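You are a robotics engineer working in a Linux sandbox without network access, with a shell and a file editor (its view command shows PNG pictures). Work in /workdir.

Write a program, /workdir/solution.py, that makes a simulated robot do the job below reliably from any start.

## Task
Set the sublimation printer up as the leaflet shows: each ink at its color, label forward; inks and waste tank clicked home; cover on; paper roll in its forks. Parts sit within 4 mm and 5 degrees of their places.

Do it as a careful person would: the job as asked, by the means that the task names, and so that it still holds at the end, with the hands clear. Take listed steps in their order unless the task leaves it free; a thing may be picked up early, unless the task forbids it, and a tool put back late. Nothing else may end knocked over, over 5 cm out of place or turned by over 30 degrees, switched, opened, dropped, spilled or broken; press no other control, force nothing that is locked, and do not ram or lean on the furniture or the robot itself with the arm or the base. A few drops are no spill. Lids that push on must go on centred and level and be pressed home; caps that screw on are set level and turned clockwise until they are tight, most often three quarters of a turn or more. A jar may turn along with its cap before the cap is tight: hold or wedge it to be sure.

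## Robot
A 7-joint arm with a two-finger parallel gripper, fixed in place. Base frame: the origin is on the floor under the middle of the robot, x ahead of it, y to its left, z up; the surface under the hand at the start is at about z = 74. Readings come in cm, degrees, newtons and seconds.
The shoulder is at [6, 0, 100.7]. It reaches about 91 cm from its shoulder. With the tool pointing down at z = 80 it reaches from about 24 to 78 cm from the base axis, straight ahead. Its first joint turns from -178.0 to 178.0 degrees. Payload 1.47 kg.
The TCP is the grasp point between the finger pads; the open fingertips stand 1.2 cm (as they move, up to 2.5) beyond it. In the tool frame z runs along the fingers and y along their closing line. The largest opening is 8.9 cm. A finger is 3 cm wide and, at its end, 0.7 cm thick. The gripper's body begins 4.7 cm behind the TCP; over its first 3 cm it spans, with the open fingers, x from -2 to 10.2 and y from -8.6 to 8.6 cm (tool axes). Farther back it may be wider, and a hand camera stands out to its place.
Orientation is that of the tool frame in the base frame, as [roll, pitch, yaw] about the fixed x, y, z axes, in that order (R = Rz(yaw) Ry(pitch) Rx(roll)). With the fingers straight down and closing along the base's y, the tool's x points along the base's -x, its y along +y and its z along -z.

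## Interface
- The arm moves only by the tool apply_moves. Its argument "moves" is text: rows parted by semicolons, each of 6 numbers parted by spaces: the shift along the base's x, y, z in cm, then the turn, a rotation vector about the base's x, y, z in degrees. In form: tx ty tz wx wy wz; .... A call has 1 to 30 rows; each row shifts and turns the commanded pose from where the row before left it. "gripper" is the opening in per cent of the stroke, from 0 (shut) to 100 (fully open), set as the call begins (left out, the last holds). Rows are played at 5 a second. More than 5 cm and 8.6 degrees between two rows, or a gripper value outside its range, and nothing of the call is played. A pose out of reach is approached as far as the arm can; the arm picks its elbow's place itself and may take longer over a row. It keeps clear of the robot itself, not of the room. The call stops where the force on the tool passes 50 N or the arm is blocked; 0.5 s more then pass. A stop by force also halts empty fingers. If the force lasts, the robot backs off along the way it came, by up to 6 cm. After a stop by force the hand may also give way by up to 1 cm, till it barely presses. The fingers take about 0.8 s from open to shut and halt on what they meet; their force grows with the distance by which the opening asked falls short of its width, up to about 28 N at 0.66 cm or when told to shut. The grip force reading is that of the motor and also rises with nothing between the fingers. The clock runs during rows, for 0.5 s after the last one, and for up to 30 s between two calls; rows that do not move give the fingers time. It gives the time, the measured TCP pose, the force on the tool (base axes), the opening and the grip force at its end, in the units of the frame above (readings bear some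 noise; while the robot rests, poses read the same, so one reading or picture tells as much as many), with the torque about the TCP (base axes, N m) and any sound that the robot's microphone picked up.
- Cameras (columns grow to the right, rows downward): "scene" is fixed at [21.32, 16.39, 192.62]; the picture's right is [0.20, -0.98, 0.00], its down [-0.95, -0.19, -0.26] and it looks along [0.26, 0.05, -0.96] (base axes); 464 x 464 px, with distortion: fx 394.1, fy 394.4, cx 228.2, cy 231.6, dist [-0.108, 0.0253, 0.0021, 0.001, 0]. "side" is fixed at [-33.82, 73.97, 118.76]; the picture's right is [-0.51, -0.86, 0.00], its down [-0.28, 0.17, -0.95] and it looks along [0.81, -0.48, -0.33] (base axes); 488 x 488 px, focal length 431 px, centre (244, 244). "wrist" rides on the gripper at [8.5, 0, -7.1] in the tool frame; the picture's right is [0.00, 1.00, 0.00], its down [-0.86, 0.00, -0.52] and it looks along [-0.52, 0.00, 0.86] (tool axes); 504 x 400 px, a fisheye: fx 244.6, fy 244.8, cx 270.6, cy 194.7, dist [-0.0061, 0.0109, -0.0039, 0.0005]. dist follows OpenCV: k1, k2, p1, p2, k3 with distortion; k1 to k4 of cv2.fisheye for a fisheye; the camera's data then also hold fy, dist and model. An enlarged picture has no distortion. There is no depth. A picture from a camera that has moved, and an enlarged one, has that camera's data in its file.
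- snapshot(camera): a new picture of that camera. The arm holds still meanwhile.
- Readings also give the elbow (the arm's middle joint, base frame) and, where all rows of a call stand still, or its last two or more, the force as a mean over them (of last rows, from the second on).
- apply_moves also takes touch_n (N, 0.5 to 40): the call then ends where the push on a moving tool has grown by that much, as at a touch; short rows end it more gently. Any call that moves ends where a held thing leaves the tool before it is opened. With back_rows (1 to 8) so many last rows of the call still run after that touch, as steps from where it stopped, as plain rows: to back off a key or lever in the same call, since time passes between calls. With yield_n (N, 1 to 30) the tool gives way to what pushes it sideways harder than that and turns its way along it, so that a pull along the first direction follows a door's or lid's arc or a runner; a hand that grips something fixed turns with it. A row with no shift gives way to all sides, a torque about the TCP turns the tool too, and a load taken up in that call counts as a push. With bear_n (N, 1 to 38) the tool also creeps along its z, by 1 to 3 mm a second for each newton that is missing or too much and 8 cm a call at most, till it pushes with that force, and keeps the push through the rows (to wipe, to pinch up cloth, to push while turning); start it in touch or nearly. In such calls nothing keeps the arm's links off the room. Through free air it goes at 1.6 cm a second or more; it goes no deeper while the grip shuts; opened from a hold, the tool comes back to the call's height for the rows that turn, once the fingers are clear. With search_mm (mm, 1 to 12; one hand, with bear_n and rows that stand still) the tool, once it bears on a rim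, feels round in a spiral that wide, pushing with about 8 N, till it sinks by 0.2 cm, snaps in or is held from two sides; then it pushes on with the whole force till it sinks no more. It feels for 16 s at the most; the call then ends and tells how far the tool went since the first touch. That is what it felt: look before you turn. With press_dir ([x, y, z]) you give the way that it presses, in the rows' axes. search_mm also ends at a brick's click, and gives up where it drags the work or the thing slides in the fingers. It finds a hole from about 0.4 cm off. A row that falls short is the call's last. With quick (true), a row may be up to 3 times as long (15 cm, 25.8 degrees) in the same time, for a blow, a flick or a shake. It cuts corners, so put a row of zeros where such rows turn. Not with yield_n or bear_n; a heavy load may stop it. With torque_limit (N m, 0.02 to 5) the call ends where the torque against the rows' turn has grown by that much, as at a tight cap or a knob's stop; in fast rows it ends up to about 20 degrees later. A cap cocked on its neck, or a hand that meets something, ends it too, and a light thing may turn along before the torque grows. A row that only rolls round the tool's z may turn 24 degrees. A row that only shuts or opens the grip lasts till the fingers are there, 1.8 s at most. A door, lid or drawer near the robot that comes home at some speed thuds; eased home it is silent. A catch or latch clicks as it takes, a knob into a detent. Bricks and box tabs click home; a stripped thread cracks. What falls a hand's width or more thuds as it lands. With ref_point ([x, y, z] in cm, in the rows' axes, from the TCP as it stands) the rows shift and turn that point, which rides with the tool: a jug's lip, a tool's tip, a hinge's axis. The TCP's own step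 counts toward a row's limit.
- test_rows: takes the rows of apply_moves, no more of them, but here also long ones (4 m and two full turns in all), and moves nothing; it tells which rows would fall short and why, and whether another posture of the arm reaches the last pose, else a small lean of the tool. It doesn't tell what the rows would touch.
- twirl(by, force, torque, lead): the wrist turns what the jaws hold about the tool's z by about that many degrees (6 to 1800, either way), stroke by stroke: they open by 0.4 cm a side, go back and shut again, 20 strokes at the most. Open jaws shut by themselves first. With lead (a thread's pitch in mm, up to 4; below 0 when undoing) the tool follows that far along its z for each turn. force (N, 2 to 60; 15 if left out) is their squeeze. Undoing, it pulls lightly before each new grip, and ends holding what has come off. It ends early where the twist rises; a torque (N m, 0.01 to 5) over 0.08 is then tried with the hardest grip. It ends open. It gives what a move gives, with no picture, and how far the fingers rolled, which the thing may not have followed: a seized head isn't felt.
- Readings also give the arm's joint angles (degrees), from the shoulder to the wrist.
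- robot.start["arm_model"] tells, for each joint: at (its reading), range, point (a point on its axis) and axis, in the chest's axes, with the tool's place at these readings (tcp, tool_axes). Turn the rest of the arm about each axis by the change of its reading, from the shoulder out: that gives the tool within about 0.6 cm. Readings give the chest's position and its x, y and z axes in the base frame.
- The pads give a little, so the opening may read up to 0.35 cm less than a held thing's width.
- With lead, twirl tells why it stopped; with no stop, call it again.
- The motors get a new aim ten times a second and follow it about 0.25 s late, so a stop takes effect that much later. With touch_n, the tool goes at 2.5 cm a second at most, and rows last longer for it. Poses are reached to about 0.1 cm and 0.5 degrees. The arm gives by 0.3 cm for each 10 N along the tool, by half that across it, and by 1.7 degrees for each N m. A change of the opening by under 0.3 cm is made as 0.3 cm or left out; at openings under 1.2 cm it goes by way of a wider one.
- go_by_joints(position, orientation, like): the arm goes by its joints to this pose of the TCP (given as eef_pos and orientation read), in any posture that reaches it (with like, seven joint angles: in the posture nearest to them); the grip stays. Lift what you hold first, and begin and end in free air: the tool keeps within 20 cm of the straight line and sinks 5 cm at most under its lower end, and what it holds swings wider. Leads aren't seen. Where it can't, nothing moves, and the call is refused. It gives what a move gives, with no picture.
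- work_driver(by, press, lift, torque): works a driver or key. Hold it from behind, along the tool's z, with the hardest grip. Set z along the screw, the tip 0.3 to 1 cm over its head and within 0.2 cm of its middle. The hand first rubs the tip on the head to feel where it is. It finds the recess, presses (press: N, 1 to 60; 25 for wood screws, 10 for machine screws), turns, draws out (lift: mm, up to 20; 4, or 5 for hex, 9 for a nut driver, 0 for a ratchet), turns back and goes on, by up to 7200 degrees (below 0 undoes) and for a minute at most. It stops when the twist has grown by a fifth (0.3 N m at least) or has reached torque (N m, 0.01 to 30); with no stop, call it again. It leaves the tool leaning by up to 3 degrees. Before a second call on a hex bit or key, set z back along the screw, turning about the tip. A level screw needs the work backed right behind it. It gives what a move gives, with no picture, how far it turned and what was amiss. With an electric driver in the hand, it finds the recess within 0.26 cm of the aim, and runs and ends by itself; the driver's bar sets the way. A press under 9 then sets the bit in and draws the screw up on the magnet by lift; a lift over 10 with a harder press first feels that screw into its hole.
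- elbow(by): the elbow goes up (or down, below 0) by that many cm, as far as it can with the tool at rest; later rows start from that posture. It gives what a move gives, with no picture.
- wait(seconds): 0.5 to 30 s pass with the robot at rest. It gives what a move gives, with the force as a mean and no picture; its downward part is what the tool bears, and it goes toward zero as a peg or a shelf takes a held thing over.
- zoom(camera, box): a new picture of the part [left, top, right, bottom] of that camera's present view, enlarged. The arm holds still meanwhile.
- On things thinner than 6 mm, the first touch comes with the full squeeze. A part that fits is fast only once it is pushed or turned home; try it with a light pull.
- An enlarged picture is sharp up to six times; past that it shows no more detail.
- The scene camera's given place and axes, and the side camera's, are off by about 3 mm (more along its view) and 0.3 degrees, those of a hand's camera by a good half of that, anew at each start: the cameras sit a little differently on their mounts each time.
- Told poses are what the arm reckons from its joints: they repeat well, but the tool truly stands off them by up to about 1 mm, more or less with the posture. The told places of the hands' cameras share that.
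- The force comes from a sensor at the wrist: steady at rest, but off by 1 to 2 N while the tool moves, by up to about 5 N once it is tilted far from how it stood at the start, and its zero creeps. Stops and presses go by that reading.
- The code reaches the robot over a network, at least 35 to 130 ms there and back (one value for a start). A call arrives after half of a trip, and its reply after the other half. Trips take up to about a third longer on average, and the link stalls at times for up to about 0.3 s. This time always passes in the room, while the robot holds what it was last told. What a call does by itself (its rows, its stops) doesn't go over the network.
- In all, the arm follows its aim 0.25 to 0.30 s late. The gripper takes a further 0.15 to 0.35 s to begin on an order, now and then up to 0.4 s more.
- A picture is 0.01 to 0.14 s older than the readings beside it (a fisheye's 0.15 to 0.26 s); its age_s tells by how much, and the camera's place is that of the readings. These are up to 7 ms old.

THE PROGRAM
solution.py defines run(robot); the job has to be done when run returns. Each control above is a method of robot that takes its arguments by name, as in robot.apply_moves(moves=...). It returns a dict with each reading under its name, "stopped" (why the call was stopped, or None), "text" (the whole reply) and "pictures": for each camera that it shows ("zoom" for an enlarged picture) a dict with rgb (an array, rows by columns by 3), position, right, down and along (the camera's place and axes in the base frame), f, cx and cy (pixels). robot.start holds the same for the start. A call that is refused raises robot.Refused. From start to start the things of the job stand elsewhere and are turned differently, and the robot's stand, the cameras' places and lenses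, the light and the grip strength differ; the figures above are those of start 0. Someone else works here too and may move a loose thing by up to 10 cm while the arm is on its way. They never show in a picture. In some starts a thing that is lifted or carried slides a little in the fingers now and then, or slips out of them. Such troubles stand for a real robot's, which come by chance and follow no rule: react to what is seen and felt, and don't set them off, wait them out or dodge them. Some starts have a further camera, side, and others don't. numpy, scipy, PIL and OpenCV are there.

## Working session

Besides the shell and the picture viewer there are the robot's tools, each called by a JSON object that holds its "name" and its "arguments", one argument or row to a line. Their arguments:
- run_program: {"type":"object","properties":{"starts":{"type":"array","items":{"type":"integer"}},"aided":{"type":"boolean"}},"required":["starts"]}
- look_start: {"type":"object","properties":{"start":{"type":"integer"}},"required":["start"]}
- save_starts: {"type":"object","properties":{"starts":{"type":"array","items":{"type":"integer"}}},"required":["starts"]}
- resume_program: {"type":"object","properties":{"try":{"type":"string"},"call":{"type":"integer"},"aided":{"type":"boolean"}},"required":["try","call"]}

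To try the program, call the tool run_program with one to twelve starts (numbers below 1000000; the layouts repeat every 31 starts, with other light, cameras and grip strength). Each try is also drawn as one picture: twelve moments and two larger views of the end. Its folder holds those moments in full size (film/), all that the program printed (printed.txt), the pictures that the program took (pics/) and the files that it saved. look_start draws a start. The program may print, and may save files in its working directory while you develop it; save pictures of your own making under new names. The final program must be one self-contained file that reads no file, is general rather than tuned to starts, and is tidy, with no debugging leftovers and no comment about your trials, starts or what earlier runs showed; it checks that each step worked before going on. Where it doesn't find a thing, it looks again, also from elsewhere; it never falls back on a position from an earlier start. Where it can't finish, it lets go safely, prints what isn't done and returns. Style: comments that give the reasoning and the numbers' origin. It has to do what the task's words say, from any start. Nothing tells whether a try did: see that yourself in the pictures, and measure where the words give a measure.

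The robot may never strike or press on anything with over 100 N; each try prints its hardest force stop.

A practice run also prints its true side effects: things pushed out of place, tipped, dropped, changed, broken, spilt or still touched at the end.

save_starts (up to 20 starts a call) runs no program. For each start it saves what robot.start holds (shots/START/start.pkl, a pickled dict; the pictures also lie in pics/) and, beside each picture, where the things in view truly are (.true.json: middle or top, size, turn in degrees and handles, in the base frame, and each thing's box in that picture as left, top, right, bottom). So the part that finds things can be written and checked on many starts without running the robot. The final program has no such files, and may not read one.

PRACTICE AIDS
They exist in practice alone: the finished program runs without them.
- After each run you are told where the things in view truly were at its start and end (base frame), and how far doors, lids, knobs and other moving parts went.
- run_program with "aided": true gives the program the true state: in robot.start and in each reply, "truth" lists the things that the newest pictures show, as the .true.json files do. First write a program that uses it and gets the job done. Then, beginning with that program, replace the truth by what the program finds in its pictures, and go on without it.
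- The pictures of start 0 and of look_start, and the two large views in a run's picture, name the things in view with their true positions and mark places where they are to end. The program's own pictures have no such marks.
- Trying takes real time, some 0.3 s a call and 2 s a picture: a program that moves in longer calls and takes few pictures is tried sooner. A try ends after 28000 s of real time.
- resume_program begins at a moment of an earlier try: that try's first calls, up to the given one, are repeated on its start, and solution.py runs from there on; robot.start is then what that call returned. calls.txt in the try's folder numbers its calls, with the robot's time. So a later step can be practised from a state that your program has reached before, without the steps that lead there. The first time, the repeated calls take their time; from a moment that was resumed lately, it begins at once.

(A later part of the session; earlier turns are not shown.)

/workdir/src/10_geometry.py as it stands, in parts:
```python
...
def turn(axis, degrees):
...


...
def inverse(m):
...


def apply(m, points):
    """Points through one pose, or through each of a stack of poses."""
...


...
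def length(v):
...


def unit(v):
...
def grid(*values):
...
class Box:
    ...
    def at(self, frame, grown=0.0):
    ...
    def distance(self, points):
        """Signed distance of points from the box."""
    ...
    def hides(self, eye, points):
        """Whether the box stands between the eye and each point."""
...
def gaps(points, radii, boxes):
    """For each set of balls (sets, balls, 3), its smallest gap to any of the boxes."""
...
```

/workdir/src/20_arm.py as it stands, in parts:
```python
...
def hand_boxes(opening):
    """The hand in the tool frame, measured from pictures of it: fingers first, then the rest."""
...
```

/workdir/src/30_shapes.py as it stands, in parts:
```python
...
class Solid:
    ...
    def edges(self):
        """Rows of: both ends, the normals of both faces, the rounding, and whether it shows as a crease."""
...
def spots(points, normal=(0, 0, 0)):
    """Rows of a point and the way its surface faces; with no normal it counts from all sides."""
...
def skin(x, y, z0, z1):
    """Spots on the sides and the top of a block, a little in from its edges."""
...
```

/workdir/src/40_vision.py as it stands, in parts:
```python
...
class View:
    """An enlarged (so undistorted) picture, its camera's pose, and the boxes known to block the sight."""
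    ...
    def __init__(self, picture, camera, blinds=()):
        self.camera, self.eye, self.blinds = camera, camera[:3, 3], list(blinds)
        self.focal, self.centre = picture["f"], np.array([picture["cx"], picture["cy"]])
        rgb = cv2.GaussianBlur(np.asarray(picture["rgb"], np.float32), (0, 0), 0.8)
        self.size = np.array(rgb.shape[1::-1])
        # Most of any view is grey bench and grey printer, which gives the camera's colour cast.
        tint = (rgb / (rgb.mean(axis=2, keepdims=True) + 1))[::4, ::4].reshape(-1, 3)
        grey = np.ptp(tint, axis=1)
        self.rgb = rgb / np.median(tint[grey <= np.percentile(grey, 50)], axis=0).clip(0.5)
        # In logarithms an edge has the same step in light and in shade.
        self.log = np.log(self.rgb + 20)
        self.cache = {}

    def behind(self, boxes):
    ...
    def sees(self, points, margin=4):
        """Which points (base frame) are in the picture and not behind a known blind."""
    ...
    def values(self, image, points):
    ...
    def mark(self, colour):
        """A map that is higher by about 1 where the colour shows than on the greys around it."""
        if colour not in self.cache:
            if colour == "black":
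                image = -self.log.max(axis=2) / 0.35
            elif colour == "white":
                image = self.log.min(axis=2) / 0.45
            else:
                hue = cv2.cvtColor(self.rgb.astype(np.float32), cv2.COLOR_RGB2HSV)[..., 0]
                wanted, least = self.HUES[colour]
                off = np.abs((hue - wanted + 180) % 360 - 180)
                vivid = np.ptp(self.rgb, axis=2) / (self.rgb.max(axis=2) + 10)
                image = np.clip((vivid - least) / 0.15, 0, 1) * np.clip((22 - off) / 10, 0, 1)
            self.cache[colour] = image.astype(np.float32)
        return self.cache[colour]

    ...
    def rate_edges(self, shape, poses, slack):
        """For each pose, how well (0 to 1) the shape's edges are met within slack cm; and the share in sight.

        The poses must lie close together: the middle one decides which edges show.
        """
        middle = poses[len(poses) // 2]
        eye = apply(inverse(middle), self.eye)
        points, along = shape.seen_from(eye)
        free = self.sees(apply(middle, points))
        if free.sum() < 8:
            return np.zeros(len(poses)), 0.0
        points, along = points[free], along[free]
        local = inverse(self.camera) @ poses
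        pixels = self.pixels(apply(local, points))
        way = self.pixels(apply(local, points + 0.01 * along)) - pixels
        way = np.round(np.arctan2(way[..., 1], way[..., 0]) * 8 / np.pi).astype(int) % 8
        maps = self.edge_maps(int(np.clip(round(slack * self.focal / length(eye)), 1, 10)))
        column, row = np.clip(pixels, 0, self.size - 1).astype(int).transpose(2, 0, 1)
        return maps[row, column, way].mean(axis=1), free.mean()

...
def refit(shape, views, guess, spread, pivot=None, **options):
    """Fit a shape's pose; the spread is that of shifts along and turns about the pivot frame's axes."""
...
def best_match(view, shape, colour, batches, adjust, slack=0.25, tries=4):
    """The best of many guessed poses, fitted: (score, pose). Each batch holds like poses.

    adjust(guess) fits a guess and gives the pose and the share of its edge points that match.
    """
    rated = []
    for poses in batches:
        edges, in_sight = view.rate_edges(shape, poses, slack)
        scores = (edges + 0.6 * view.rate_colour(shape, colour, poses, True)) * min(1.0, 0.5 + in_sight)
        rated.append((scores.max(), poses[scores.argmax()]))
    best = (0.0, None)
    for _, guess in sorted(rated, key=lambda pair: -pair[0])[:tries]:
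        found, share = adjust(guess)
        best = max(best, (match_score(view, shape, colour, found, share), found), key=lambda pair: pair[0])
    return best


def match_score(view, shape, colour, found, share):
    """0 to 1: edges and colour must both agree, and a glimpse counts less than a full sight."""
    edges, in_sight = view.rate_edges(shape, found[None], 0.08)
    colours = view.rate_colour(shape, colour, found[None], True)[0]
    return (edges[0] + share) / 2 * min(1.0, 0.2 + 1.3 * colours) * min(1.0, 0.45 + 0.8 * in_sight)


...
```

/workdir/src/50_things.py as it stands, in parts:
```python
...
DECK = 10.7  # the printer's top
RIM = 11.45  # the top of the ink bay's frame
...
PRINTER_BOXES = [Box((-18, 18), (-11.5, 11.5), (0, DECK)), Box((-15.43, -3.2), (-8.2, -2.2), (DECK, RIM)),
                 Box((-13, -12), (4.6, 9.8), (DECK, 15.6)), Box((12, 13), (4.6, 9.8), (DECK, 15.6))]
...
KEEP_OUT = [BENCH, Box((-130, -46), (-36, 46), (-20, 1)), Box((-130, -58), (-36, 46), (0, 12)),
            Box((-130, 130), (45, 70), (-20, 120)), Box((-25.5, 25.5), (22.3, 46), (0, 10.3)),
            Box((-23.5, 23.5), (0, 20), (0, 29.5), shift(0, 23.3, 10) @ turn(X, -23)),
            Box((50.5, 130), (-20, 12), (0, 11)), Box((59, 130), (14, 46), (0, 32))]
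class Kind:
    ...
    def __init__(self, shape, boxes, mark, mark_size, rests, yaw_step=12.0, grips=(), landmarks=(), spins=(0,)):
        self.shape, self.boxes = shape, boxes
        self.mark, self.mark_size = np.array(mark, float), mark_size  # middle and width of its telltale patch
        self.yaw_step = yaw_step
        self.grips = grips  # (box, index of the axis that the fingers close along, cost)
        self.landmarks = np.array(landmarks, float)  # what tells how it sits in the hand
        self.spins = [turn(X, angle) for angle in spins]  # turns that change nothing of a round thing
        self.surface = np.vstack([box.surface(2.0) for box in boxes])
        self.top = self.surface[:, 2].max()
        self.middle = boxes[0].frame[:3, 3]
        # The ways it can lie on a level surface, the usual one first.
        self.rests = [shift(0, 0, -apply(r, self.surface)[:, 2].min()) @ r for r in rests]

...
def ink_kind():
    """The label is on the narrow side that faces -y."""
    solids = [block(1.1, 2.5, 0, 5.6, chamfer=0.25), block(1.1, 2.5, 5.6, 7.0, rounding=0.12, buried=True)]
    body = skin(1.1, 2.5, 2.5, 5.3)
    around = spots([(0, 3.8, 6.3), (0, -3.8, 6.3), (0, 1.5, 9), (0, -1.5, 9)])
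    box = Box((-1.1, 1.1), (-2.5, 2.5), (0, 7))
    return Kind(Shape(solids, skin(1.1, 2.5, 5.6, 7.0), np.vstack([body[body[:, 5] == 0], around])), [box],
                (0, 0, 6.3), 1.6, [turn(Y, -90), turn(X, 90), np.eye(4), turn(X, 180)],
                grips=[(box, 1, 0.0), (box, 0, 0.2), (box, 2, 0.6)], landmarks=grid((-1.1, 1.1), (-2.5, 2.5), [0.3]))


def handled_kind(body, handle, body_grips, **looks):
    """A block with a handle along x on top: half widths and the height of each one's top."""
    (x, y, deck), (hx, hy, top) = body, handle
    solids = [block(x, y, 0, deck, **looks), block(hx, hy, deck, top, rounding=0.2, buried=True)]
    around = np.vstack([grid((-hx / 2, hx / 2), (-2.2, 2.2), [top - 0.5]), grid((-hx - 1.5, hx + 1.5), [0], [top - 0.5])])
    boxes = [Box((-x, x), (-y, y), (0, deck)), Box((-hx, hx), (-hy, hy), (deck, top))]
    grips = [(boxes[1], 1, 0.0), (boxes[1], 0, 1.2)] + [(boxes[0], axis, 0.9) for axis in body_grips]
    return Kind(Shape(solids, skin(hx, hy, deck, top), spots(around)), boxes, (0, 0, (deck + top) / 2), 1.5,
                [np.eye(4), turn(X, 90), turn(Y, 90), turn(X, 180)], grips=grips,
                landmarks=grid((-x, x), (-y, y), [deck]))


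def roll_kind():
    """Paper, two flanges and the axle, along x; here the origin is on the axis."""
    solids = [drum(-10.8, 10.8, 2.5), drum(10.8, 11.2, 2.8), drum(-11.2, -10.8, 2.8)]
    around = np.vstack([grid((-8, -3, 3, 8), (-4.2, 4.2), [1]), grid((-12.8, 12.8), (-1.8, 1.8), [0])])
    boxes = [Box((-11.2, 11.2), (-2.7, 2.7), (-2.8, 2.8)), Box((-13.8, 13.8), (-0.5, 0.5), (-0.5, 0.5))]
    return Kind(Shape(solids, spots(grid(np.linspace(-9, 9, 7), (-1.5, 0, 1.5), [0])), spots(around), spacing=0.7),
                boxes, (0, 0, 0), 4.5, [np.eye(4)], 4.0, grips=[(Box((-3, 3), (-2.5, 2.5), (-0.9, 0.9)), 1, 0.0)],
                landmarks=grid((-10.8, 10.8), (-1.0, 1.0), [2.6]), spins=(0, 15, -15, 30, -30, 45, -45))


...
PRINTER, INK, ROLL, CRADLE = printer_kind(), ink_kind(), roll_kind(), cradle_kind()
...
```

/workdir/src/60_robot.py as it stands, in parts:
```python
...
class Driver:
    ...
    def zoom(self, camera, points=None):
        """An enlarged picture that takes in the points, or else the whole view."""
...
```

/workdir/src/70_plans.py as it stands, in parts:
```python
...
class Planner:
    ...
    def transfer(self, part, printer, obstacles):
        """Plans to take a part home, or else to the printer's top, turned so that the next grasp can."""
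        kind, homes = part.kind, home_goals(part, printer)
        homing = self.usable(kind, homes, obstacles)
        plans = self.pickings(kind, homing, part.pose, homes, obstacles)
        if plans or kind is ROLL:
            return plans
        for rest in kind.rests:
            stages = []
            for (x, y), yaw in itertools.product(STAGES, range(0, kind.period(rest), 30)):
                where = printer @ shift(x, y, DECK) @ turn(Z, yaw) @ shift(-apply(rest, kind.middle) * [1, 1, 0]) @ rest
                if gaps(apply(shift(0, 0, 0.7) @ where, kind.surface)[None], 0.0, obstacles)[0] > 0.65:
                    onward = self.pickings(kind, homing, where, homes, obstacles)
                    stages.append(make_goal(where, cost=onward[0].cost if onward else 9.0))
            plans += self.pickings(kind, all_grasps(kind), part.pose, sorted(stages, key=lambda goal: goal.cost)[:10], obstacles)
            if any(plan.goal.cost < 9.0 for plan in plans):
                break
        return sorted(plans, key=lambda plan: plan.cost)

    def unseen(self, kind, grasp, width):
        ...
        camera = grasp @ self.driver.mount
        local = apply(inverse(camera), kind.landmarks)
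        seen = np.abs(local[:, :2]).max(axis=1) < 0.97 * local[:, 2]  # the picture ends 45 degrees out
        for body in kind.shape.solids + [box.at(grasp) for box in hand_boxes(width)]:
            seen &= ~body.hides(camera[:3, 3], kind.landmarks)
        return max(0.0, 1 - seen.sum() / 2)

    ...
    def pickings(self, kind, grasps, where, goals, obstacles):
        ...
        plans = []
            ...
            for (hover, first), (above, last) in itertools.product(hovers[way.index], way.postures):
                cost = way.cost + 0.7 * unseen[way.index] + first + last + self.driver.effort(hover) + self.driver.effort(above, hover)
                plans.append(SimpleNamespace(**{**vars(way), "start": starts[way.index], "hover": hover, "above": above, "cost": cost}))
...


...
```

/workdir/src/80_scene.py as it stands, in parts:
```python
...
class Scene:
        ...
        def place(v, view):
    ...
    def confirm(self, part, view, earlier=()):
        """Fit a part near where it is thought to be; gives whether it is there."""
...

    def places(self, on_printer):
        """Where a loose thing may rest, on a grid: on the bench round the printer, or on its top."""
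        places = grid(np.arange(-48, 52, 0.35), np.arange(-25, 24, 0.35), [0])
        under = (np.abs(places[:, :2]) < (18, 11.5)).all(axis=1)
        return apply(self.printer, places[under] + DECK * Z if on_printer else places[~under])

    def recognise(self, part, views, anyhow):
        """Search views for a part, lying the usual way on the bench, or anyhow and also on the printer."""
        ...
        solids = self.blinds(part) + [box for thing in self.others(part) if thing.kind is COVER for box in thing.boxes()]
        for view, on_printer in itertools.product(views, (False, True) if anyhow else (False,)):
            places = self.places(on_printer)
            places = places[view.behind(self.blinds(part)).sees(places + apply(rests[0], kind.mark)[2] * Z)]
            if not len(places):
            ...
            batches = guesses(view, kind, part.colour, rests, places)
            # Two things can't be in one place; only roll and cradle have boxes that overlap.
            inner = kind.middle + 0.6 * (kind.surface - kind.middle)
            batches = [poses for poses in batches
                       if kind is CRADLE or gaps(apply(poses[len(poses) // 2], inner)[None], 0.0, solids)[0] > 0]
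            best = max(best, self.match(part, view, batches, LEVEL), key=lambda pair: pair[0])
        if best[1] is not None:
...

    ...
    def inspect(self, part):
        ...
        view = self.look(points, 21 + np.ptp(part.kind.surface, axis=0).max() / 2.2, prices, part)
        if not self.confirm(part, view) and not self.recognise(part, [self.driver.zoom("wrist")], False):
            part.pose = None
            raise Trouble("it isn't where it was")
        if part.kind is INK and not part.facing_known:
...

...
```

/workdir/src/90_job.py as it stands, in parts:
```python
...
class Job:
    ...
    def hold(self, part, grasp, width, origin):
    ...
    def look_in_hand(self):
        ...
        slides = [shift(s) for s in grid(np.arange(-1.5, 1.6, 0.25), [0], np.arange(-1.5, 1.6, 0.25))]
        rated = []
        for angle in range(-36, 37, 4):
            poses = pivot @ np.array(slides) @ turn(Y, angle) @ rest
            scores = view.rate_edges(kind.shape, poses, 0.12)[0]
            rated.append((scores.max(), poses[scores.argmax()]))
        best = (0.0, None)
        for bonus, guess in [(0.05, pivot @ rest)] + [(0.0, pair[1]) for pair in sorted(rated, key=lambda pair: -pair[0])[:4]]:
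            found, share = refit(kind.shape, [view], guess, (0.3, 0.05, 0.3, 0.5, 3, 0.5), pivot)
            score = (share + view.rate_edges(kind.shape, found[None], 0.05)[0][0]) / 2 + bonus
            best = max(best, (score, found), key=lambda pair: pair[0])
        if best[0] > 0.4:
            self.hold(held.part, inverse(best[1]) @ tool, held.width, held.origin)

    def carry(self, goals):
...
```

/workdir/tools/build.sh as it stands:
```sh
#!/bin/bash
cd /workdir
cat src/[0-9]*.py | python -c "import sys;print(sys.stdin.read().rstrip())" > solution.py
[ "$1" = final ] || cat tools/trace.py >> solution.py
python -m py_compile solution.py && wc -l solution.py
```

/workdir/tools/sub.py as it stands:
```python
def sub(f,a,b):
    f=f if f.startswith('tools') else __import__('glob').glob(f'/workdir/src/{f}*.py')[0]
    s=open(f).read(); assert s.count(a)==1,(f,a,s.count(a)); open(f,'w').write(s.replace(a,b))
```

View /tmp/a.png

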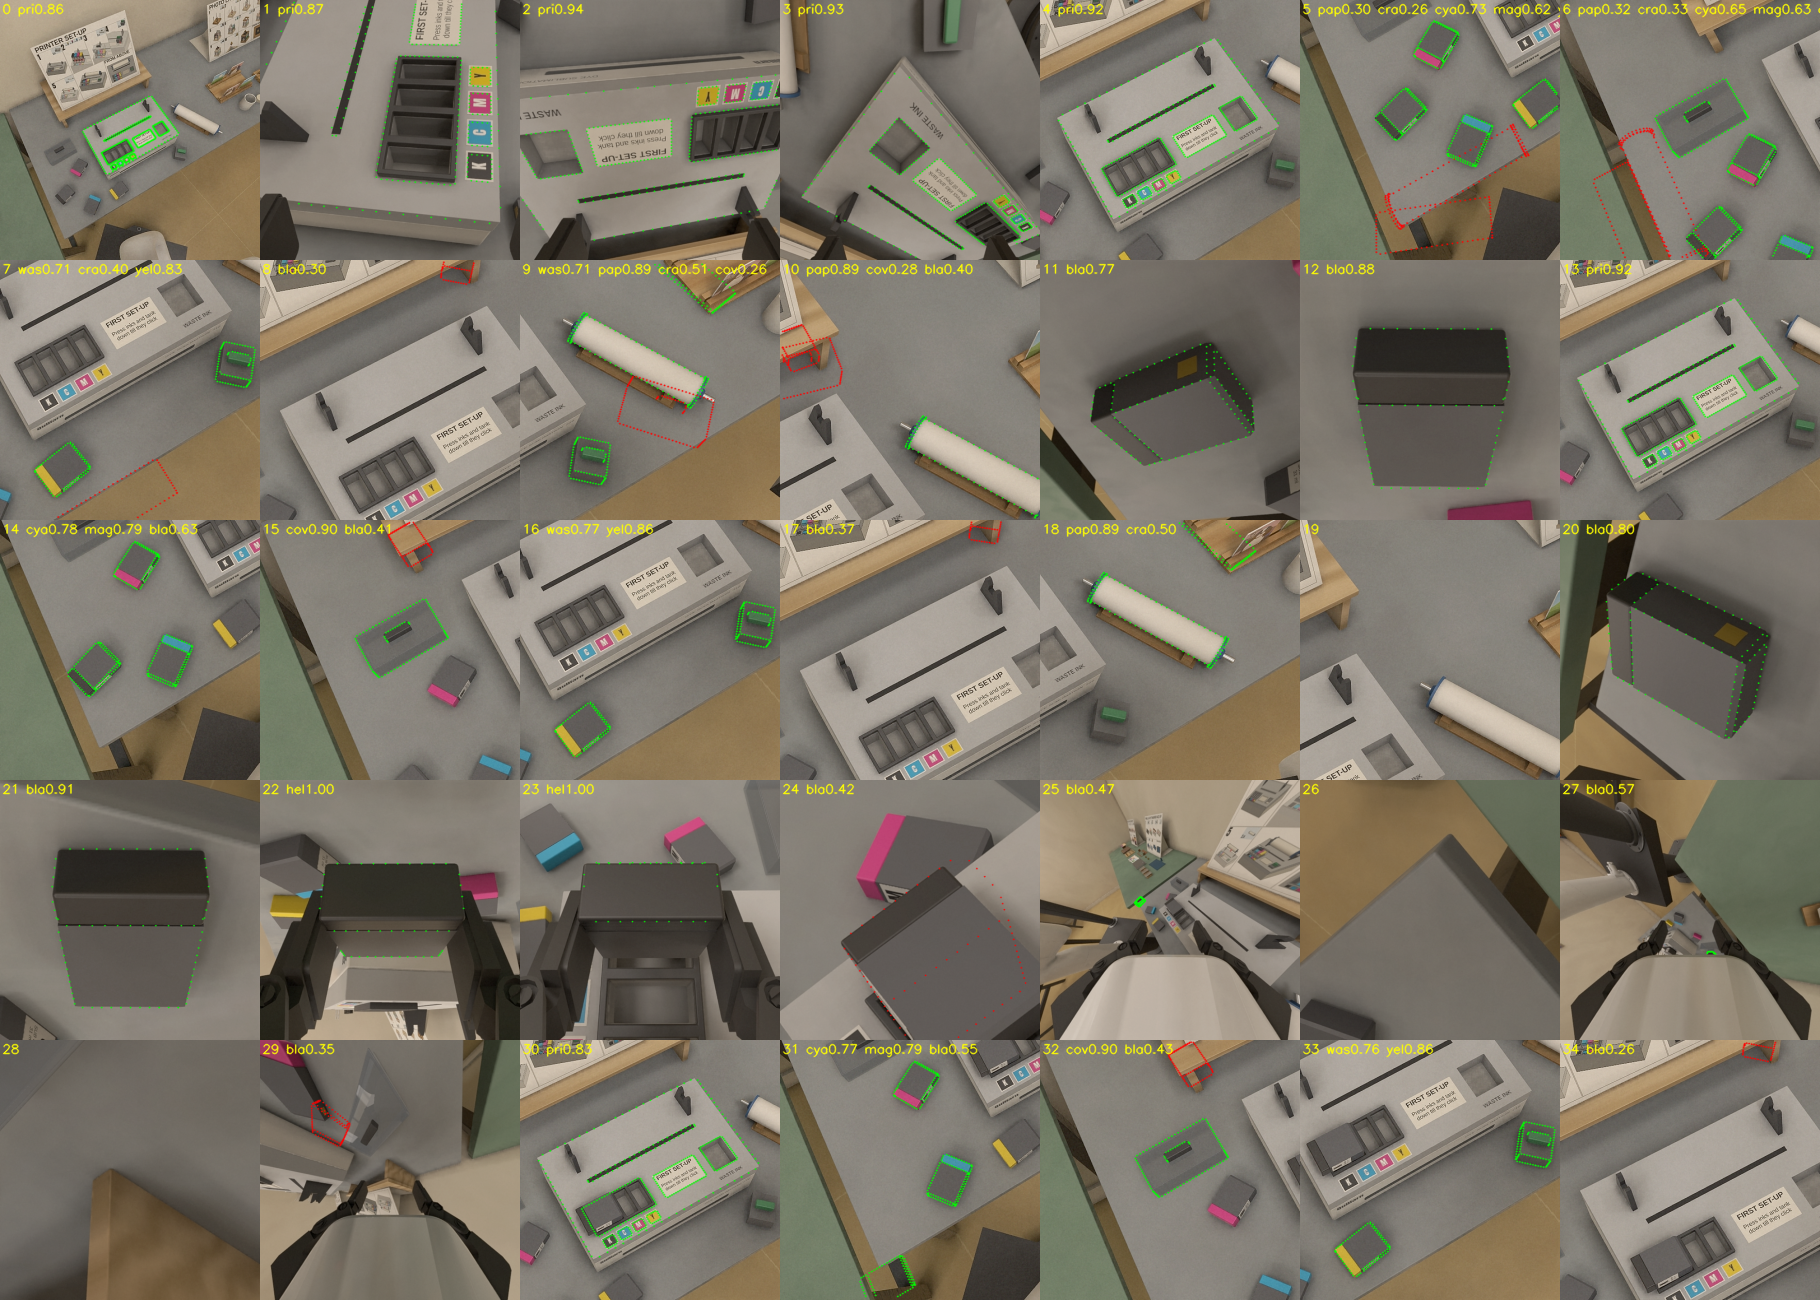

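```bash
cd /workdir; python - <<'EOF'
exec(open('tools/sub.py').read())
# landmarks with normals
sub('50','''landmarks=grid((-1.1, 1.1), (-2.5, 2.5), [0.3]))''','''landmarks=skin(1.1, 2.5, 0, 1.8)[9:])''')
sub('50','''landmarks=grid((-x, x), (-y, y), [deck]))''','''landmarks=spots(grid((-x, x), (-y, y), [deck]), Z))''')
sub('50','''landmarks=grid((-10.8, 10.8), (-1.0, 1.0), [2.6])''','''landmarks=spots(grid((-10.8, 10.8), (-1.0, 1.0), [2.6]), Z)''')
sub('50','''self.landmarks = np.array(landmarks, float)  # what''','''self.landmarks = landmarks  # spots that show''')
sub('50','''spots that show tells how''','''spots that show how''')
sub('70','''        local = apply(inverse(camera), kind.landmarks)
        seen = np.abs(local[:, :2]).max(axis=1) < 0.97 * local[:, 2]  # the picture ends 45 degrees out
        for body in kind.shape.solids + [box.at(grasp) for box in hand_boxes(width)]:
            seen &= ~body.hides(camera[:3, 3], kind.landmarks)
''','''        points, normals = np.split(kind.landmarks, 2, axis=1)
        local = apply(inverse(camera), points)
        seen = np.abs(local[:, :2]).max(axis=1) < 0.97 * local[:, 2]  # the picture ends 45 degrees out
        seen &= (normals * unit(camera[:3, 3] - points)).sum(axis=1) > 0.3
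        for body in kind.shape.solids + [box.at(grasp) for box in hand_boxes(width)]:
            seen &= ~body.hides(camera[:3, 3], points)
''')
sub('70','0.7 * unseen','2 * unseen')
sub('70','''        if plans or kind is ROLL:
            return plans''','''        if kind is ROLL or (plans and plans[0].cost < 4.4):  # two grasps cost that much at least
            return plans''')
sub('70','''cost=onward[0].cost if onward else 9.0''','''cost=0.5 + onward[0].cost if onward else 9.0''')
# edges: count
sub('40','''        """For each pose, how well (0 to 1) the shape's edges are met within slack cm; and the share in sight.
''','''        """For each pose, how well (0 to 1) the shape's edges are met within slack cm; and which points are in sight.
''')
sub('40','''            return np.zeros(len(poses)), 0.0''','''            return np.zeros(len(poses)), np.zeros(1, bool)''')
sub('40','''.mean(axis=1), free.mean()''','''.mean(axis=1), free''')
sub('40','''min(1.0, 0.5 + in_sight)''','''min(1.0, 0.5 + in_sight.mean())''')
sub('40','''    return (edges[0] + share) / 2 * min(1.0, 0.2 + 1.3 * colours) * min(1.0, 0.45 + 0.8 * in_sight)''',
'''    # What is faced of its case is grey or white, unlike the wood and the floor, whose shadows may pass for black.
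    case = shape.plain if colour in View.HUES else np.vstack([shape.plain, shape.marked])
    faced = (case[:, 3:] * unit(apply(inverse(found), view.eye) - case[:, :3])).sum(axis=1) > 0.3
    points = apply(found, case[faced, :3])
    tinted = view.values(view.vivid, points[view.sees(points)]) > 0.25
    return ((edges[0] + share) / 2 * min(1.0, 0.2 + 1.3 * colours) * min(1.0, 0.45 + 0.8 * in_sight.mean())
            * (1 - tinted.sum() / (len(tinted) + 4)))''')
sub('40','''        self.cache = {}
''','''        self.vivid = np.ptp(self.rgb, axis=2) / (self.rgb.max(axis=2) + 10)
        self.cache = {}
''')
sub('40','''                vivid = np.ptp(self.rgb, axis=2) / (self.rgb.max(axis=2) + 10)
                image = np.clip((vivid - least)''','''                image = np.clip((self.vivid - least)''')
sub('90','''        rated = []
        for angle in range(-36, 37, 4):
            poses = pivot @ np.array(slides) @ turn(Y, angle) @ rest
            scores = view.rate_edges(kind.shape, poses, 0.12)[0]
            rated.append((scores.max(), poses[scores.argmax()]))
        best = (0.0, None)
        for bonus, guess in [(0.05, pivot @ rest)] + [(0.0, pair[1]) for pair in sorted(rated, key=lambda pair: -pair[0])[:4]]:
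            found, share = refit(kind.shape, [view], guess, (0.3, 0.05, 0.3, 0.5, 3, 0.5), pivot)
            score = (share + view.rate_edges(kind.shape, found[None], 0.05)[0][0]) / 2 + bonus
            best = max(best, (score, found), key=lambda pair: pair[0])
        if best[0] > 0.4:
            self.hold(held.part, inverse(best[1]) @ tool, held.width, held.origin)
''','''        expected = max(view.rate_edges(kind.shape, (pivot @ rest)[None], 0.1)[1].sum(), 30)

        def rate(poses, slack):
            """Each edge point that is met counts for a pose, each that is missed against it, and so does change."""
            met, in_sight = view.rate_edges(kind.shape, poses, slack)
            change = inverse(pivot) @ poses @ inverse(rest)
            return ((met - 0.35) * in_sight.sum() / expected
                    - 0.03 * length(change[:, :3, 3]) - 0.1 * np.abs(np.arcsin(change[:, 0, 2])))

        rated = []
        for angle in range(-36, 37, 4):
            poses = pivot @ np.array(slides) @ turn(Y, angle) @ rest
            scores = rate(poses, 0.12)
            rated.append((scores.max(), poses[scores.argmax()]))
        tries = [pivot @ rest] + [guess for _, guess in sorted(rated, key=lambda pair: -pair[0])[:5]]
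        fits = [refit(kind.shape, [view], guess, (0.3, 0.05, 0.3, 0.5, 3, 0.5), pivot) for guess in tries]
        found, share = max(fits, key=lambda pair: rate(pair[0][None], 0.04)[0])
        if share > 0.4:
            self.hold(held.part, inverse(found) @ tool, held.width, held.origin)
''')
sub('80','''    def places(self, on_printer):
        """Where a loose thing may rest, on a grid: on the bench round the printer, or on its top."""
        places = grid(np.arange(-48, 52, 0.35), np.arange(-25, 24, 0.35), [0])
        under = (np.abs(places[:, :2]) < (18, 11.5)).all(axis=1)
        return apply(self.printer, places[under] + DECK * Z if on_printer else places[~under])
''','''    def places(self):
        """Grids of where a loose thing may rest: on the bench round the printer, on its top, on its ink bay."""
        places = grid(np.arange(-48, 52, 0.35), np.arange(-25, 24, 0.35), [0])
        under = (np.abs(places[:, :2]) < (18, 11.5)).all(axis=1)
        bay = PRINTER_BOXES[1].distance(places + RIM * Z) < 3
        return [apply(self.printer, level) for level in (places[~under], places[under] + DECK * Z, places[bay] + RIM * Z)]
''')
sub('80','''        for view, on_printer in itertools.product(views, (False, True) if anyhow else (False,)):
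            places = self.places(on_printer)
''','''        solids += [box.at(self.printer, -0.5) for box in KEEP_OUT]
        if kind is CRADLE:  # it may be under the roll
            solids = [box.at(self.printer, -0.5) for box in PRINTER_BOXES + KEEP_OUT]
        for view, places in itertools.product(views, self.places()[:3 if anyhow else 1]):
''')
sub('80','''            # Two things can't be in one place; only roll and cradle have boxes that overlap.
''','''            # Two things can't be in one place.
''')
sub('80','''            batches = [poses for poses in batches
                       if kind is CRADLE or gaps(apply(poses[len(poses) // 2], inner)[None], 0.0, solids)[0] > 0]
''','''            batches = [poses for poses in batches if gaps(apply(poses[len(poses) // 2], inner)[None], 0.0, solids)[0] > 0]
''')
sub('80','''        if not self.confirm(part, view) and not self.recognise(part, [self.driver.zoom("wrist")], False):
            part.pose = None
            raise''','''        if not self.confirm(part, view):
            part.pose = None
            raise''')
EOF
tools/build.sh
```

```text
1719 solution.py
```

{"name": "run_program", "arguments": {
  "starts": [1,4]
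}}

```text
start 1: the program ran to its end; ended at 1006 s after 783 calls; force stops 0; side effects: none; picture: runs/013_start1/film.png
truly, at the start (base frame, cm): ink bay cover middle [40.6, 50.4, 76.9], turned 137.0 degrees; transfer paper roll middle [72.8, -7.6, 77.7], turned 72.0 degrees; waste ink tank middle [54.0, -3.3, 76.9], turned -88.0 degrees; black ink cartridge middle [23.1, 41.7, 75.1], turned -28.0 degrees; cyan ink cartridge middle [21.9, 29.0, 75.1], turned 173.0 degrees; magenta ink cartridge middle [35.9, 39.9, 75.1], turned -13.0 degrees; yellow ink cartridge middle [30.6, 19.6, 75.1], turned -37.0 degrees; roll cradle middle [72.8, -7.6, 75.1], turned -18.0 degrees; sublimation printer middle [54.7, 20.7, 81.8], turned -45.0 degrees
truly, at the end (base frame, cm): ink bay cover middle [40.6, 50.4, 76.9], turned 137.0 degrees; transfer paper roll middle [72.8, -7.6, 77.7], turned 72.0 degrees; waste ink tank middle [54.0, -3.3, 76.9], turned -88.0 degrees; black ink cartridge middle [41.2, 26.8, 85.1], turned -45.0 degrees; cyan ink cartridge middle [43.4, 24.7, 85.1], turned -45.0 degrees; magenta ink cartridge middle [45.5, 22.6, 85.1], turned -45.0 degrees; yellow ink cartridge middle [47.6, 20.4, 85.0], turned -45.0 degrees
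cyan ink: stopped in row 4: the held thing left the tool; the commanded pose is now the measured one
magenta ink: it can't be set down the way it is held
yellow ink: the held thing left the tool; the commanded pose is now the measured one
Not done: yellow ink, cover, waste tank, paper roll

start 4: the program crashed; ended at 14 s after 9 calls; force stops 0; side effects: none; picture: runs/013_start4/film.png
truly, at the start (base frame, cm): ink bay cover middle [75.0, 12.9, 76.9], turned 133.0 degrees; transfer paper roll middle [70.0, -55.8, 77.7], turned -19.0 degrees; waste ink tank middle [59.6, -43.0, 76.9], turned -7.0 degrees; black ink cartridge middle [44.6, 14.7, 75.1], turned -84.0 degrees; cyan ink cartridge middle [53.2, 6.8, 75.1], turned 77.0 degrees; magenta ink cartridge middle [45.6, -18.8, 75.1], turned 115.0 degrees; yellow ink cartridge middle [63.5, 13.8, 75.1], turned 90.0 degrees; sublimation printer middle [63.3, -19.0, 81.8], turned -90.0 degrees
truly, at the end (base frame, cm): ink bay cover middle [75.0, 12.9, 76.9], turned 133.0 degrees; transfer paper roll middle [70.0, -55.8, 77.7], turned -19.0 degrees; waste ink tank middle [59.6, -43.0, 76.9], turned -7.0 degrees; black ink cartridge middle [44.6, 14.7, 75.1], turned -84.0 degrees; cyan ink cartridge middle [53.2, 6.8, 75.1], turned 77.0 degrees; magenta ink cartridge middle [45.6, -18.8, 75.1], turned 115.0 degrees; yellow ink cartridge middle [63.5, 13.8, 75.1], turned 90.0 degrees; sublimation printer middle [63.3, -19.0, 81.8], turned -90.0 degrees
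Traceback (most recent call last):
  File "solution.py", line 1717, in run
    try: _run(robot)
         ~~~~^^^^^^^
  File "solution.py", line 1645, in run
    Job(robot).work()
    ~~~~~~~~~~~~~~~^^
  File "solution.py", line 1633, in work
    scene.find_printer()
    ~~~~~~~~~~~~~~~~~~^^
  File "solution.py", line 1239, in find_printer
    return self.measure_printer()
           ~~~~~~~~~~~~~~~~~~~~^^
  File "solution.py", line 1659, in new
    r = old(self, *a, **k)
  File "solution.py", line 1253, in measure_printer
    raise Trouble("the printer isn't where it seemed to be")
<run_path>.Trouble: the printer isn't where it seemed to be
```

```bash
cd /workdir; cat runs/013_start4/log.txt | head -8 | cut -c1-170; grep -v -E "match|survey |printer v" runs/013_start1/log.txt | cut -c1-150 | head -150
```

```text
[3]   printer v0 0.94 [ 63.2  -19.04  73.95  -0.01   0.   -89.93]
[14]   printer v1 0.10 [ 0.03 -0.04 -0.13  0.01 -0.01 -0.12]
[14] Traceback (most recent call last):
  File "solution.py", line 1717, in run
    try: _run(robot)
         ~~~~^^^^^^^
  File "solution.py", line 1645, in run
    Job(robot).work()
[17]     joints off [ 37.47   3.22   3.5  111.36 -18.62  81.19 137.22] [ 50.5   3.3  -9.9 111.2 -17.8  81.1 136.6]
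[24] printer [ 54.63  20.79  73.99   0.01   0.06 -45.05] mount [ 0.17 -0.05 -0.18  0.09  0.07  0.14] ['black ink', 'cyan ink', 'magenta ink', 'yellow 
[24] SURVEY
[27] ADVANCE black ink
[43]   label True x up
[43] TAKE black ink
[43] PLAN black ink 8 cost 3.1 w 5.0 lean 45/45 drop 1.9 home [ 90.  22.  -1. 116. -42.  72. 140.] [ 12.  13.   4. 112.  38.  83.  46.]
[69] SET_DOWN 
[70]   in hand v13 [-0.06 -0.02  0.06 -0.01 -0.28  0.04] w 4.99
[76]   in hand v14 [ 0.2  -0.02 -0.02  0.02 -1.13  0.  ] w 4.99
[86] ADVANCE black ink
[89]   offset black ink [-0.   -0.03  2.04] 1.8 deg
[89] PRESS black ink
[89]   offset black ink [-0.   -0.03  2.04] 1.8 deg
[93]     joints off [ 35.55  -4.76   1.78 122.52   0.29  62.27  52.25] [ 25.4  -4.9  11.8 122.5   1.2  62.4  51.6]
[97]     apply_moves z 93.27 F [0.  0.  0.1] w 0.00  stopped in row 6: the force on the tool 
[100]     apply_moves z 92.61 F [-4.  -3.7 15.4] w 0.00  
[101]     apply_moves z 92.51 F [-7.3 -4.3 21.5] w 0.00  
[102]     apply_moves z 92.41 F [-9.7 -6.7 29. ] w 0.00  
[103]     apply_moves z 91.23 F [-4.9 -3.3 16. ] w 0.00  
[104]     apply_moves z 91.00 F [-6.3 -5.4 20.2] w 0.00 snap 
[106] ADVANCE black ink
[111]   offset black ink [ 0.01  0.05 -0.27] 1.9 deg
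[111] ADVANCE cyan ink
[117]   label True x up
[117] TAKE cyan ink
[117] PLAN cyan ink 280 cost 6.0 w 7.0 lean 15/15 drop 0.0 [ 7.  -4.5 11.8 -1.   0.   0. ] [ 63.  -3.   0. 143.  -5.  55. -15.] [ 13.   3.   2. 129.  
[131]     joints off [ 63.41  -3.34   0.48 142.6   -5.31  55.22 -15.09] [ 76.3  -3.5 -12.6 142.6  -6.1  55.3 -14.6]
[145] >>> cyan ink: stopped in row 4: the held thing left the tool; the commanded pose is now the measured one
[145] RECOVER 
[148] SURVEY
[152] ADVANCE cyan ink
[163]   label True x up
[163] TAKE cyan ink
[163] PLAN cyan ink 274 cost 5.9 w 7.0 lean 15/15 drop 0.0 [ 0.47 -2.75 11.8   0.87 -0.5  -0.  ] [ 63.  -3.   0. 143.  -5.  55. -12.] [16. 22.  2. 98.
[192] SET_DOWN 
[193]   in hand v28 [ 0.01 -0.04  0.08 -0.03 -0.06  0.14] w 6.98
[198]   in hand v29 [-0.02  0.02 -0.01 -0.15 -0.03  0.  ] w 6.98
[202]     apply_moves z 87.48 F [-0.2  0.1  0.2] w 6.98  stopped in row 6: the force on the tool 
[205] ADVANCE cyan ink
[209] TAKE cyan ink
[209] PLAN cyan ink 21 cost 2.8 w 5.0 lean 45/45 drop 1.9 home [  -9.   16.    7.  107.   42.   77. -124.] [  9.  13.   4. 106.  36.  89.  48.]
[231] SET_DOWN 
[232]   in hand v32 [ 0.15 -0.03 -0.01  0.09  0.02 -0.08] w 4.99
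[240]   in hand v33 [ 0.04  0.01  0.06 -0.05  1.41  0.03] w 4.99
[246]     apply_moves z 89.47 F [-0.1  0.2 -0.3] w 4.99  stopped in row 12: the force on the tool
[249] ADVANCE cyan ink
[253]   offset cyan ink [ 0.05 -0.    2.24] 1.9 deg
[253] PRESS cyan ink
[253]   offset cyan ink [ 0.05 -0.    2.24] 1.9 deg
[257]     joints off [ 31.61  -3.93   1.9  121.28   0.26  62.69  48.44] [ 23.2  -4.1  10.1 121.2   1.1  62.8  47.7]
[262]     apply_moves z 93.29 F [-0.5  0.3  0.5] w 0.00  stopped in row 6: the force on the tool 
[262]     apply_moves z 93.29 F [-3.1 -0.2  8.7] w 0.00  
[264]     apply_moves z 92.61 F [-5.8 -1.2 14.2] w 0.00  
[266]     apply_moves z 92.54 F [-7.1 -2.5 21.4] w 0.00  
[266]     apply_moves z 92.49 F [-10.7  -4.8  29.2] w 0.00  
[268]     apply_moves z 91.33 F [-6.3 -2.8 17.6] w 0.00  
[268]     apply_moves z 91.00 F [-9.  -3.4 20.6] w 0.00 snap 
[270] ADVANCE cyan ink
[275]   offset cyan ink [ 0.11  0.01 -0.23] 2.8 deg
[275] ADVANCE magenta ink
[280]   label True x up
[280] TAKE magenta ink
[280] PLAN magenta ink 25 cost 3.0 w 5.0 lean 45/45 drop 1.9 home [ 70.  16.   1. 126. -62.  53. 131.] [  6.  16.   4. 101.  34.  92.  47.]
[302] SET_DOWN 
[303]   in hand v38 [-1.04 -0.02  1.2   0.06  9.61  0.  ] w 4.99
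[303] >>> magenta ink: it can't be set down the way it is held
[303] RECOVER 
[306] SET_DOWN 
[307]   in hand v39 [-0.03  0.01  0.   -0.04 -1.89  0.01] w 4.99
[309]   in hand v40 [ 0.02  0.   -0.   -0.04  1.49  0.  ] w 4.99
[316] SURVEY
[322] ADVANCE magenta ink
[331] TAKE magenta ink
[331] PLAN magenta ink 24 cost 3.0 w 5.0 lean 46/45 drop 1.9 home [ 73.  16.  -1. 126. -62.  53. 131.] [  6.  16.   4. 101.  34.  92.  47.]
[352] SET_DOWN 
[353]   in hand v50 [ 0.04 -0.04  0.08  0.05  1.02  0.  ] w 4.99
[360]   in hand v51 [ 0.19  0.03 -0.02 -0.1  -1.8   0.1 ] w 4.99
[370] ADVANCE magenta ink
[374]   offset magenta ink [ 0.03 -0.05  2.1 ] 2.8 deg
[374] PRESS magenta ink
[374]   offset magenta ink [ 0.03 -0.05  2.1 ] 2.8 deg
[382]     apply_moves z 93.34 F [-0.1  0.5  0.2] w 0.00  stopped in row 6: the force on the tool 
[385]     apply_moves z 92.63 F [-3.9 -1.9 13.5] w 0.00  
[386]     apply_moves z 92.61 F [-6.2 -3.6 21.9] w 0.00  
[387]     apply_moves z 92.60 F [-9.3 -5.5 29. ] w 0.00  
[388]     apply_moves z 92.51 F [-12.3  -7.4  36.3] w 0.00  
[388]     apply_moves z 92.51 F [-14.4  -8.3  40. ] w 0.00  
[389]     apply_moves z 92.51 F [-15.   -8.8  41.8] w 0.00  
[391] ADVANCE magenta ink
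[396]   offset magenta ink [0.1  0.03 1.31] 3.7 deg
[396] PRESS magenta ink
[396]   offset magenta ink [0.1  0.03 1.31] 3.7 deg
[404]     apply_moves z 92.56 F [-0.4  0.3  1.2] w 0.00  stopped in row 5: the force on the tool 
[405]     apply_moves z 92.56 F [-3.3 -1.4  9.5] w 0.00  
[406]     apply_moves z 92.55 F [-6.9 -3.5 18.4] w 0.00  
[407]     apply_moves z 92.53 F [-10.5  -5.6  27.3] w 0.00  
[408]     apply_moves z 92.51 F [-14.   -5.9  34.3] w 0.00  
[409]     apply_moves z 92.48 F [-16.5  -7.4  39.8] w 0.00  
[409]     apply_moves z 92.47 F [-17.1  -8.1  41.6] w 0.00  
[412] ADVANCE magenta ink
[416]   offset magenta ink [0.11 0.02 1.28] 3.8 deg
[416] PRESS magenta ink
[416]   offset magenta ink [0.11 0.02 1.28] 3.8 deg
[424]     apply_moves z 92.52 F [-1.   0.2  2. ] w 0.00  stopped in row 5: the force on the tool 
[425]     apply_moves z 92.52 F [-1.7 -0.8  8.6] w 0.00  
[426]     apply_moves z 92.51 F [-5.1 -2.7 17.4] w 0.00  
[427]     apply_moves z 92.50 F [-8.7 -5.1 26.4] w 0.00  
[428]     apply_moves z 92.45 F [-14.2  -6.4  35.1] w 0.00  
[429]     apply_moves z 92.45 F [-14.4  -7.1  39. ] w 0.00  
[430]     apply_moves z 92.44 F [-15.   -7.5  40.8] w 0.00  
[432] ADVANCE magenta ink
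[436]   offset magenta ink [0.08 0.04 1.21] 3.9 deg
[436] PRESS magenta ink
[436]   offset magenta ink [0.08 0.04 1.21] 3.9 deg
[440]     joints off [ 27.71  -2.1    2.1  120.99   0.2   61.15  44.76] [ 19.7  -2.4   9.9 121.2   0.4  61.   44.5]
[445]     apply_moves z 92.47 F [-0.1  0.4  0.7] w 0.00  stopped in row 6: the force on the tool 
[446]     apply_moves z 92.46 F [-3.2 -1.4  9.3] w 0.00  
[447]     apply_moves z 92.45 F [-7.4 -3.4 18.6] w 0.00  
[448]     apply_moves z 92.44 F [-11.3  -5.9  27.7] w 0.00  
[449]     apply_moves z 92.44 F [-14.3  -7.7  34.6] w 0.00  
[450]     apply_moves z 92.43 F [-16.2  -9.   39.9] w 0.00  
[451]     apply_moves z 92.42 F [-17.1  -9.5  41.9] w 0.00  
[453] ADVANCE magenta ink
[458]   offset magenta ink [0.1  0.04 1.23] 3.4 deg
[458] PRESS magenta ink
[458]   offset magenta ink [0.1  0.04 1.23] 3.4 deg
[461]     joints off [ 27.71  -2.11   2.1  120.97   0.2   61.18  44.76] [ 19.   -2.1  10.7 120.9   0.5  61.2  44.6]
[465]     apply_moves z 92.46 F [-0.2  0.3  0.9] w 0.00  stopped in row 6: the force on the tool 
[466]     apply_moves z 92.46 F [-3.  -1.4  9.6] w 0.00  
[468]     apply_moves z 92.46 F [-7.  -3.7 18.4] w 0.00  
[469]     apply_moves z 92.44 F [-10.7  -6.   27.4] w 0.00  
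[470]     apply_moves z 92.43 F [-14.9  -8.3  36.4] w 0.00  
[470]     apply_moves z 92.43 F [-16.4  -9.2  39.8] w 0.00  
[471]     apply_moves z 92.42 F [-17.5  -9.8  42. ] w 0.00  
[473] ADVANCE magenta ink
[478]   offset magenta ink [0.07 0.06 1.2 ] 3.9 deg
[478] PRESS magenta ink
[478]   offset magenta ink [0.07 0.06 1.2 ] 3.9 deg
[481]     joints off [ 27.71  -2.09   2.1  121.     0.2   61.13  44.76] [ 18.2  -2.1  11.4 121.1   0.5  61.   44.1]
[485]     apply_moves z 92.44 F [-0.2  0.6  1. ] w 0.00  stopped in row 6: the force on the tool 
[486]     apply_moves z 92.44 F [-3.4 -1.2  9.4] w 0.00  
[487]     apply_moves z 92.43 F [-6.7 -3.2 18. ] w 0.00  
[488]     apply_moves z 92.42 F [-11.4  -5.6  27.6] w 0.00  
[489]     apply_moves z 92.41 F [-14.1  -7.4  34.8] w 0.00  
[490]     apply_moves z 92.41 F [-16.4  -9.   40.4] w 0.00  
[492] ADVANCE magenta ink
[497]   offset magenta ink [0.06 0.04 1.19] 3.9 deg
[497] PRESS magenta ink
[497]   offset magenta ink [0.06 0.04 1.19] 3.9 deg
```

```bash
cd /workdir; ls -l --time-style=full-iso runs/013_start1/ runs/013_start4 | cut -c30-; tail -1 runs/013_start1/log.txt;  grep -v -E "match|survey |printer v|apply_moves.*w 0.00 *$" runs/013_start1/log.txt | cut -c1-150 | awk -F'[][]' '$2>497' | head -70; python tools/show.py 013_start4 1; cp /tmp/a.png /tmp/b.png; python tools/show.py 013_start1 12-18 26-41 49-55
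```

```text
7618 1970-01-01 00:00:00.000000000 +0000 calls.txt
4096 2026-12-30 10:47:23.017242976 +0000 film
5935 1970-01-01 00:00:00.000000000 +0000 film.png
3151 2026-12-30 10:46:57.613242190 +0000 log.txt
2288 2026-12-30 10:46:38.833667799 +0000 pics
 291 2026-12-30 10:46:57.592594425 +0000 printed.txt
2288 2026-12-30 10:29:38.886824880 +0000 solution.py
8263 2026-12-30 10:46:57.613242190 +0000 views.pkl



69 1970-01-01 00:00:00.000000000 +0000 calls.txt
96 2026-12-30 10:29:53.105210514 +0000 film
78 1970-01-01 00:00:00.000000000 +0000 film.png
93 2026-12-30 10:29:49.328646186 +0000 log.txt
96 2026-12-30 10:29:49.005323696 +0000 pics
66 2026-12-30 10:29:49.328646186 +0000 printed.txt
88 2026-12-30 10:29:38.936900568 +0000 solution.py
14 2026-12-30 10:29:49.328646186 +0000 views.pkl
[1006] cpu 108
[500]     joints off [ 27.71  -2.09   2.1  121.02   0.2   61.11  44.76] [ 17.7  -2.   12.1 120.8   0.3  61.3  44.8]
[504]     apply_moves z 92.46 F [-0.3  0.5  0.7] w 0.00  stopped in row 5: the force on the tool 
[512] ADVANCE magenta ink
[516]   offset magenta ink [0.08 0.02 1.21] 3.9 deg
[516] PRESS magenta ink
[516]   offset magenta ink [0.08 0.02 1.21] 3.9 deg
[520]     joints off [ 27.71  -2.1    2.1  120.99   0.2   61.15  44.76] [ 17.   -2.1  12.6 120.9   0.8  61.2  44.2]
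[524]     apply_moves z 92.45 F [-0.4  0.5  1. ] w 0.00  stopped in row 6: the force on the tool 
[532] ADVANCE magenta ink
[537]   offset magenta ink [0.05 0.05 1.21] 3.8 deg
[537] PRESS magenta ink
[537]   offset magenta ink [0.05 0.05 1.21] 3.8 deg
[540]     joints off [ 27.71  -2.1    2.1  120.99   0.2   61.15  44.76] [ 16.5  -2.3  13.2 121.1   0.6  61.1  44.5]
[544]     apply_moves z 92.46 F [-0.4  0.3  1.2] w 0.00  stopped in row 6: the force on the tool 
[552] ADVANCE magenta ink
[557]   offset magenta ink [0.05 0.05 1.19] 3.9 deg
[557] PRESS magenta ink
[557]   offset magenta ink [0.05 0.05 1.19] 3.9 deg
[563]     apply_moves z 92.46 F [-0.4  0.3  0.6] w 0.00  stopped in row 6: the force on the tool 
[571] ADVANCE magenta ink
[575]   offset magenta ink [0.06 0.06 1.19] 3.7 deg
[575] PRESS magenta ink
[575]   offset magenta ink [0.06 0.06 1.19] 3.7 deg
[583]     apply_moves z 92.46 F [-0.3 -0.1  0.7] w 0.00  stopped in row 6: the force on the tool 
[591] ADVANCE magenta ink
[595]   offset magenta ink [0.11 0.03 0.81] 4.0 deg
[595] PRESS magenta ink
[595]   offset magenta ink [0.11 0.03 0.81] 4.0 deg
[603]     apply_moves z 92.04 F [-0.4  0.2  0. ] w 0.00  stopped in row 6: the force on the tool 
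[608]     apply_moves z 90.99 F [-11.7  -6.6  27.5] w 0.00 snap 
[610] ADVANCE magenta ink
[614]   offset magenta ink [ 0.04  0.02 -0.24] 2.5 deg
[614] ADVANCE yellow ink
[620]   label True x up
[620] TAKE yellow ink
[620] PLAN yellow ink 386 cost 4.7 w 5.0 lean 60/30 drop 1.9 home [ 80.  -2.  -2. 149. -54.  77. 149.] [  9.  12.   4. 103.  24.  84.  51.]
[654] SET_DOWN 
[655]   in hand v67 [-0.09 -0.02  0.23 -0.15  2.12  0.17] w 4.99
[657]     travel failed the held thing left the tool; the commanded pose is now the measured one [ 73.  -3.   5. 149. -54.  77. 149.] [  7.  13.   4. 
[657] >>> yellow ink: the held thing left the tool; the commanded pose is now the measured one
[657] RECOVER 
[660] SURVEY
[664] ADVANCE yellow ink
[676]   label True x up
[676] TAKE yellow ink
[676] PLAN yellow ink 233 cost 5.9 w 5.0 lean 45/45 drop 1.9 home [ 70. -26.  -1. 159. -53.  63. 125.] [ 3. 20.  4. 96. 33. 95. 46.]
[711] SET_DOWN 
[712]   in hand v77 [-0.01 -0.03  0.06 -0.04  1.4   0.05] w 4.99
[719]   in hand v78 [ 0.34 -0.01 -0.04 -0.03  1.21  0.02] w 4.99
[724]     apply_moves z 90.93 F [0.  0.4 0.3] w 4.99  stopped in row 8: the force on the tool 
[726]   in hand v79 [-0.27  0.04  0.2  -0.15  2.32  0.11] w 4.99
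[732]     apply_moves z 89.37 F [ 1.  -0.4  0. ] w 4.99  stopped in row 12: the force on the tool
[735] ADVANCE yellow ink
[740]   offset yellow ink [-0.13  0.02  2.14] 4.0 deg
[740] PRESS yellow ink
[740]   offset yellow ink [-0.13  0.02  2.14] 4.0 deg
[748]     apply_moves z 93.24 F [ 0.   0.6 -0.1] w 0.00  stopped in row 6: the force on the tool 
[755]     apply_moves z 90.97 F [-8.2 -5.2 19.6] w 0.00 snap 
[757] ADVANCE yellow ink
[762]   offset yellow ink [-0.05  0.15 -0.37] 1.3 deg
[762] PRESS yellow ink
[762]   offset yellow ink [-0.05  0.15 -0.37] 1.3 deg
[777] ADVANCE yellow ink
[781]   offset yellow ink [-0.03  0.13 -0.35] 1.1 deg
[781] PRESS yellow ink
[781]   offset yellow ink [-0.03  0.13 -0.35] 1.1 deg
[785]     joints off [ 25.06   0.43   1.16 120.79   0.1   58.77 101.22] [ 16.9   0.5   9.4 120.7  -0.1  59.1 101.2]
[796] ADVANCE yellow ink
[801]   offset yellow ink [-0.03  0.14 -0.37] 1.0 deg
[801] PRESS yellow ink
```

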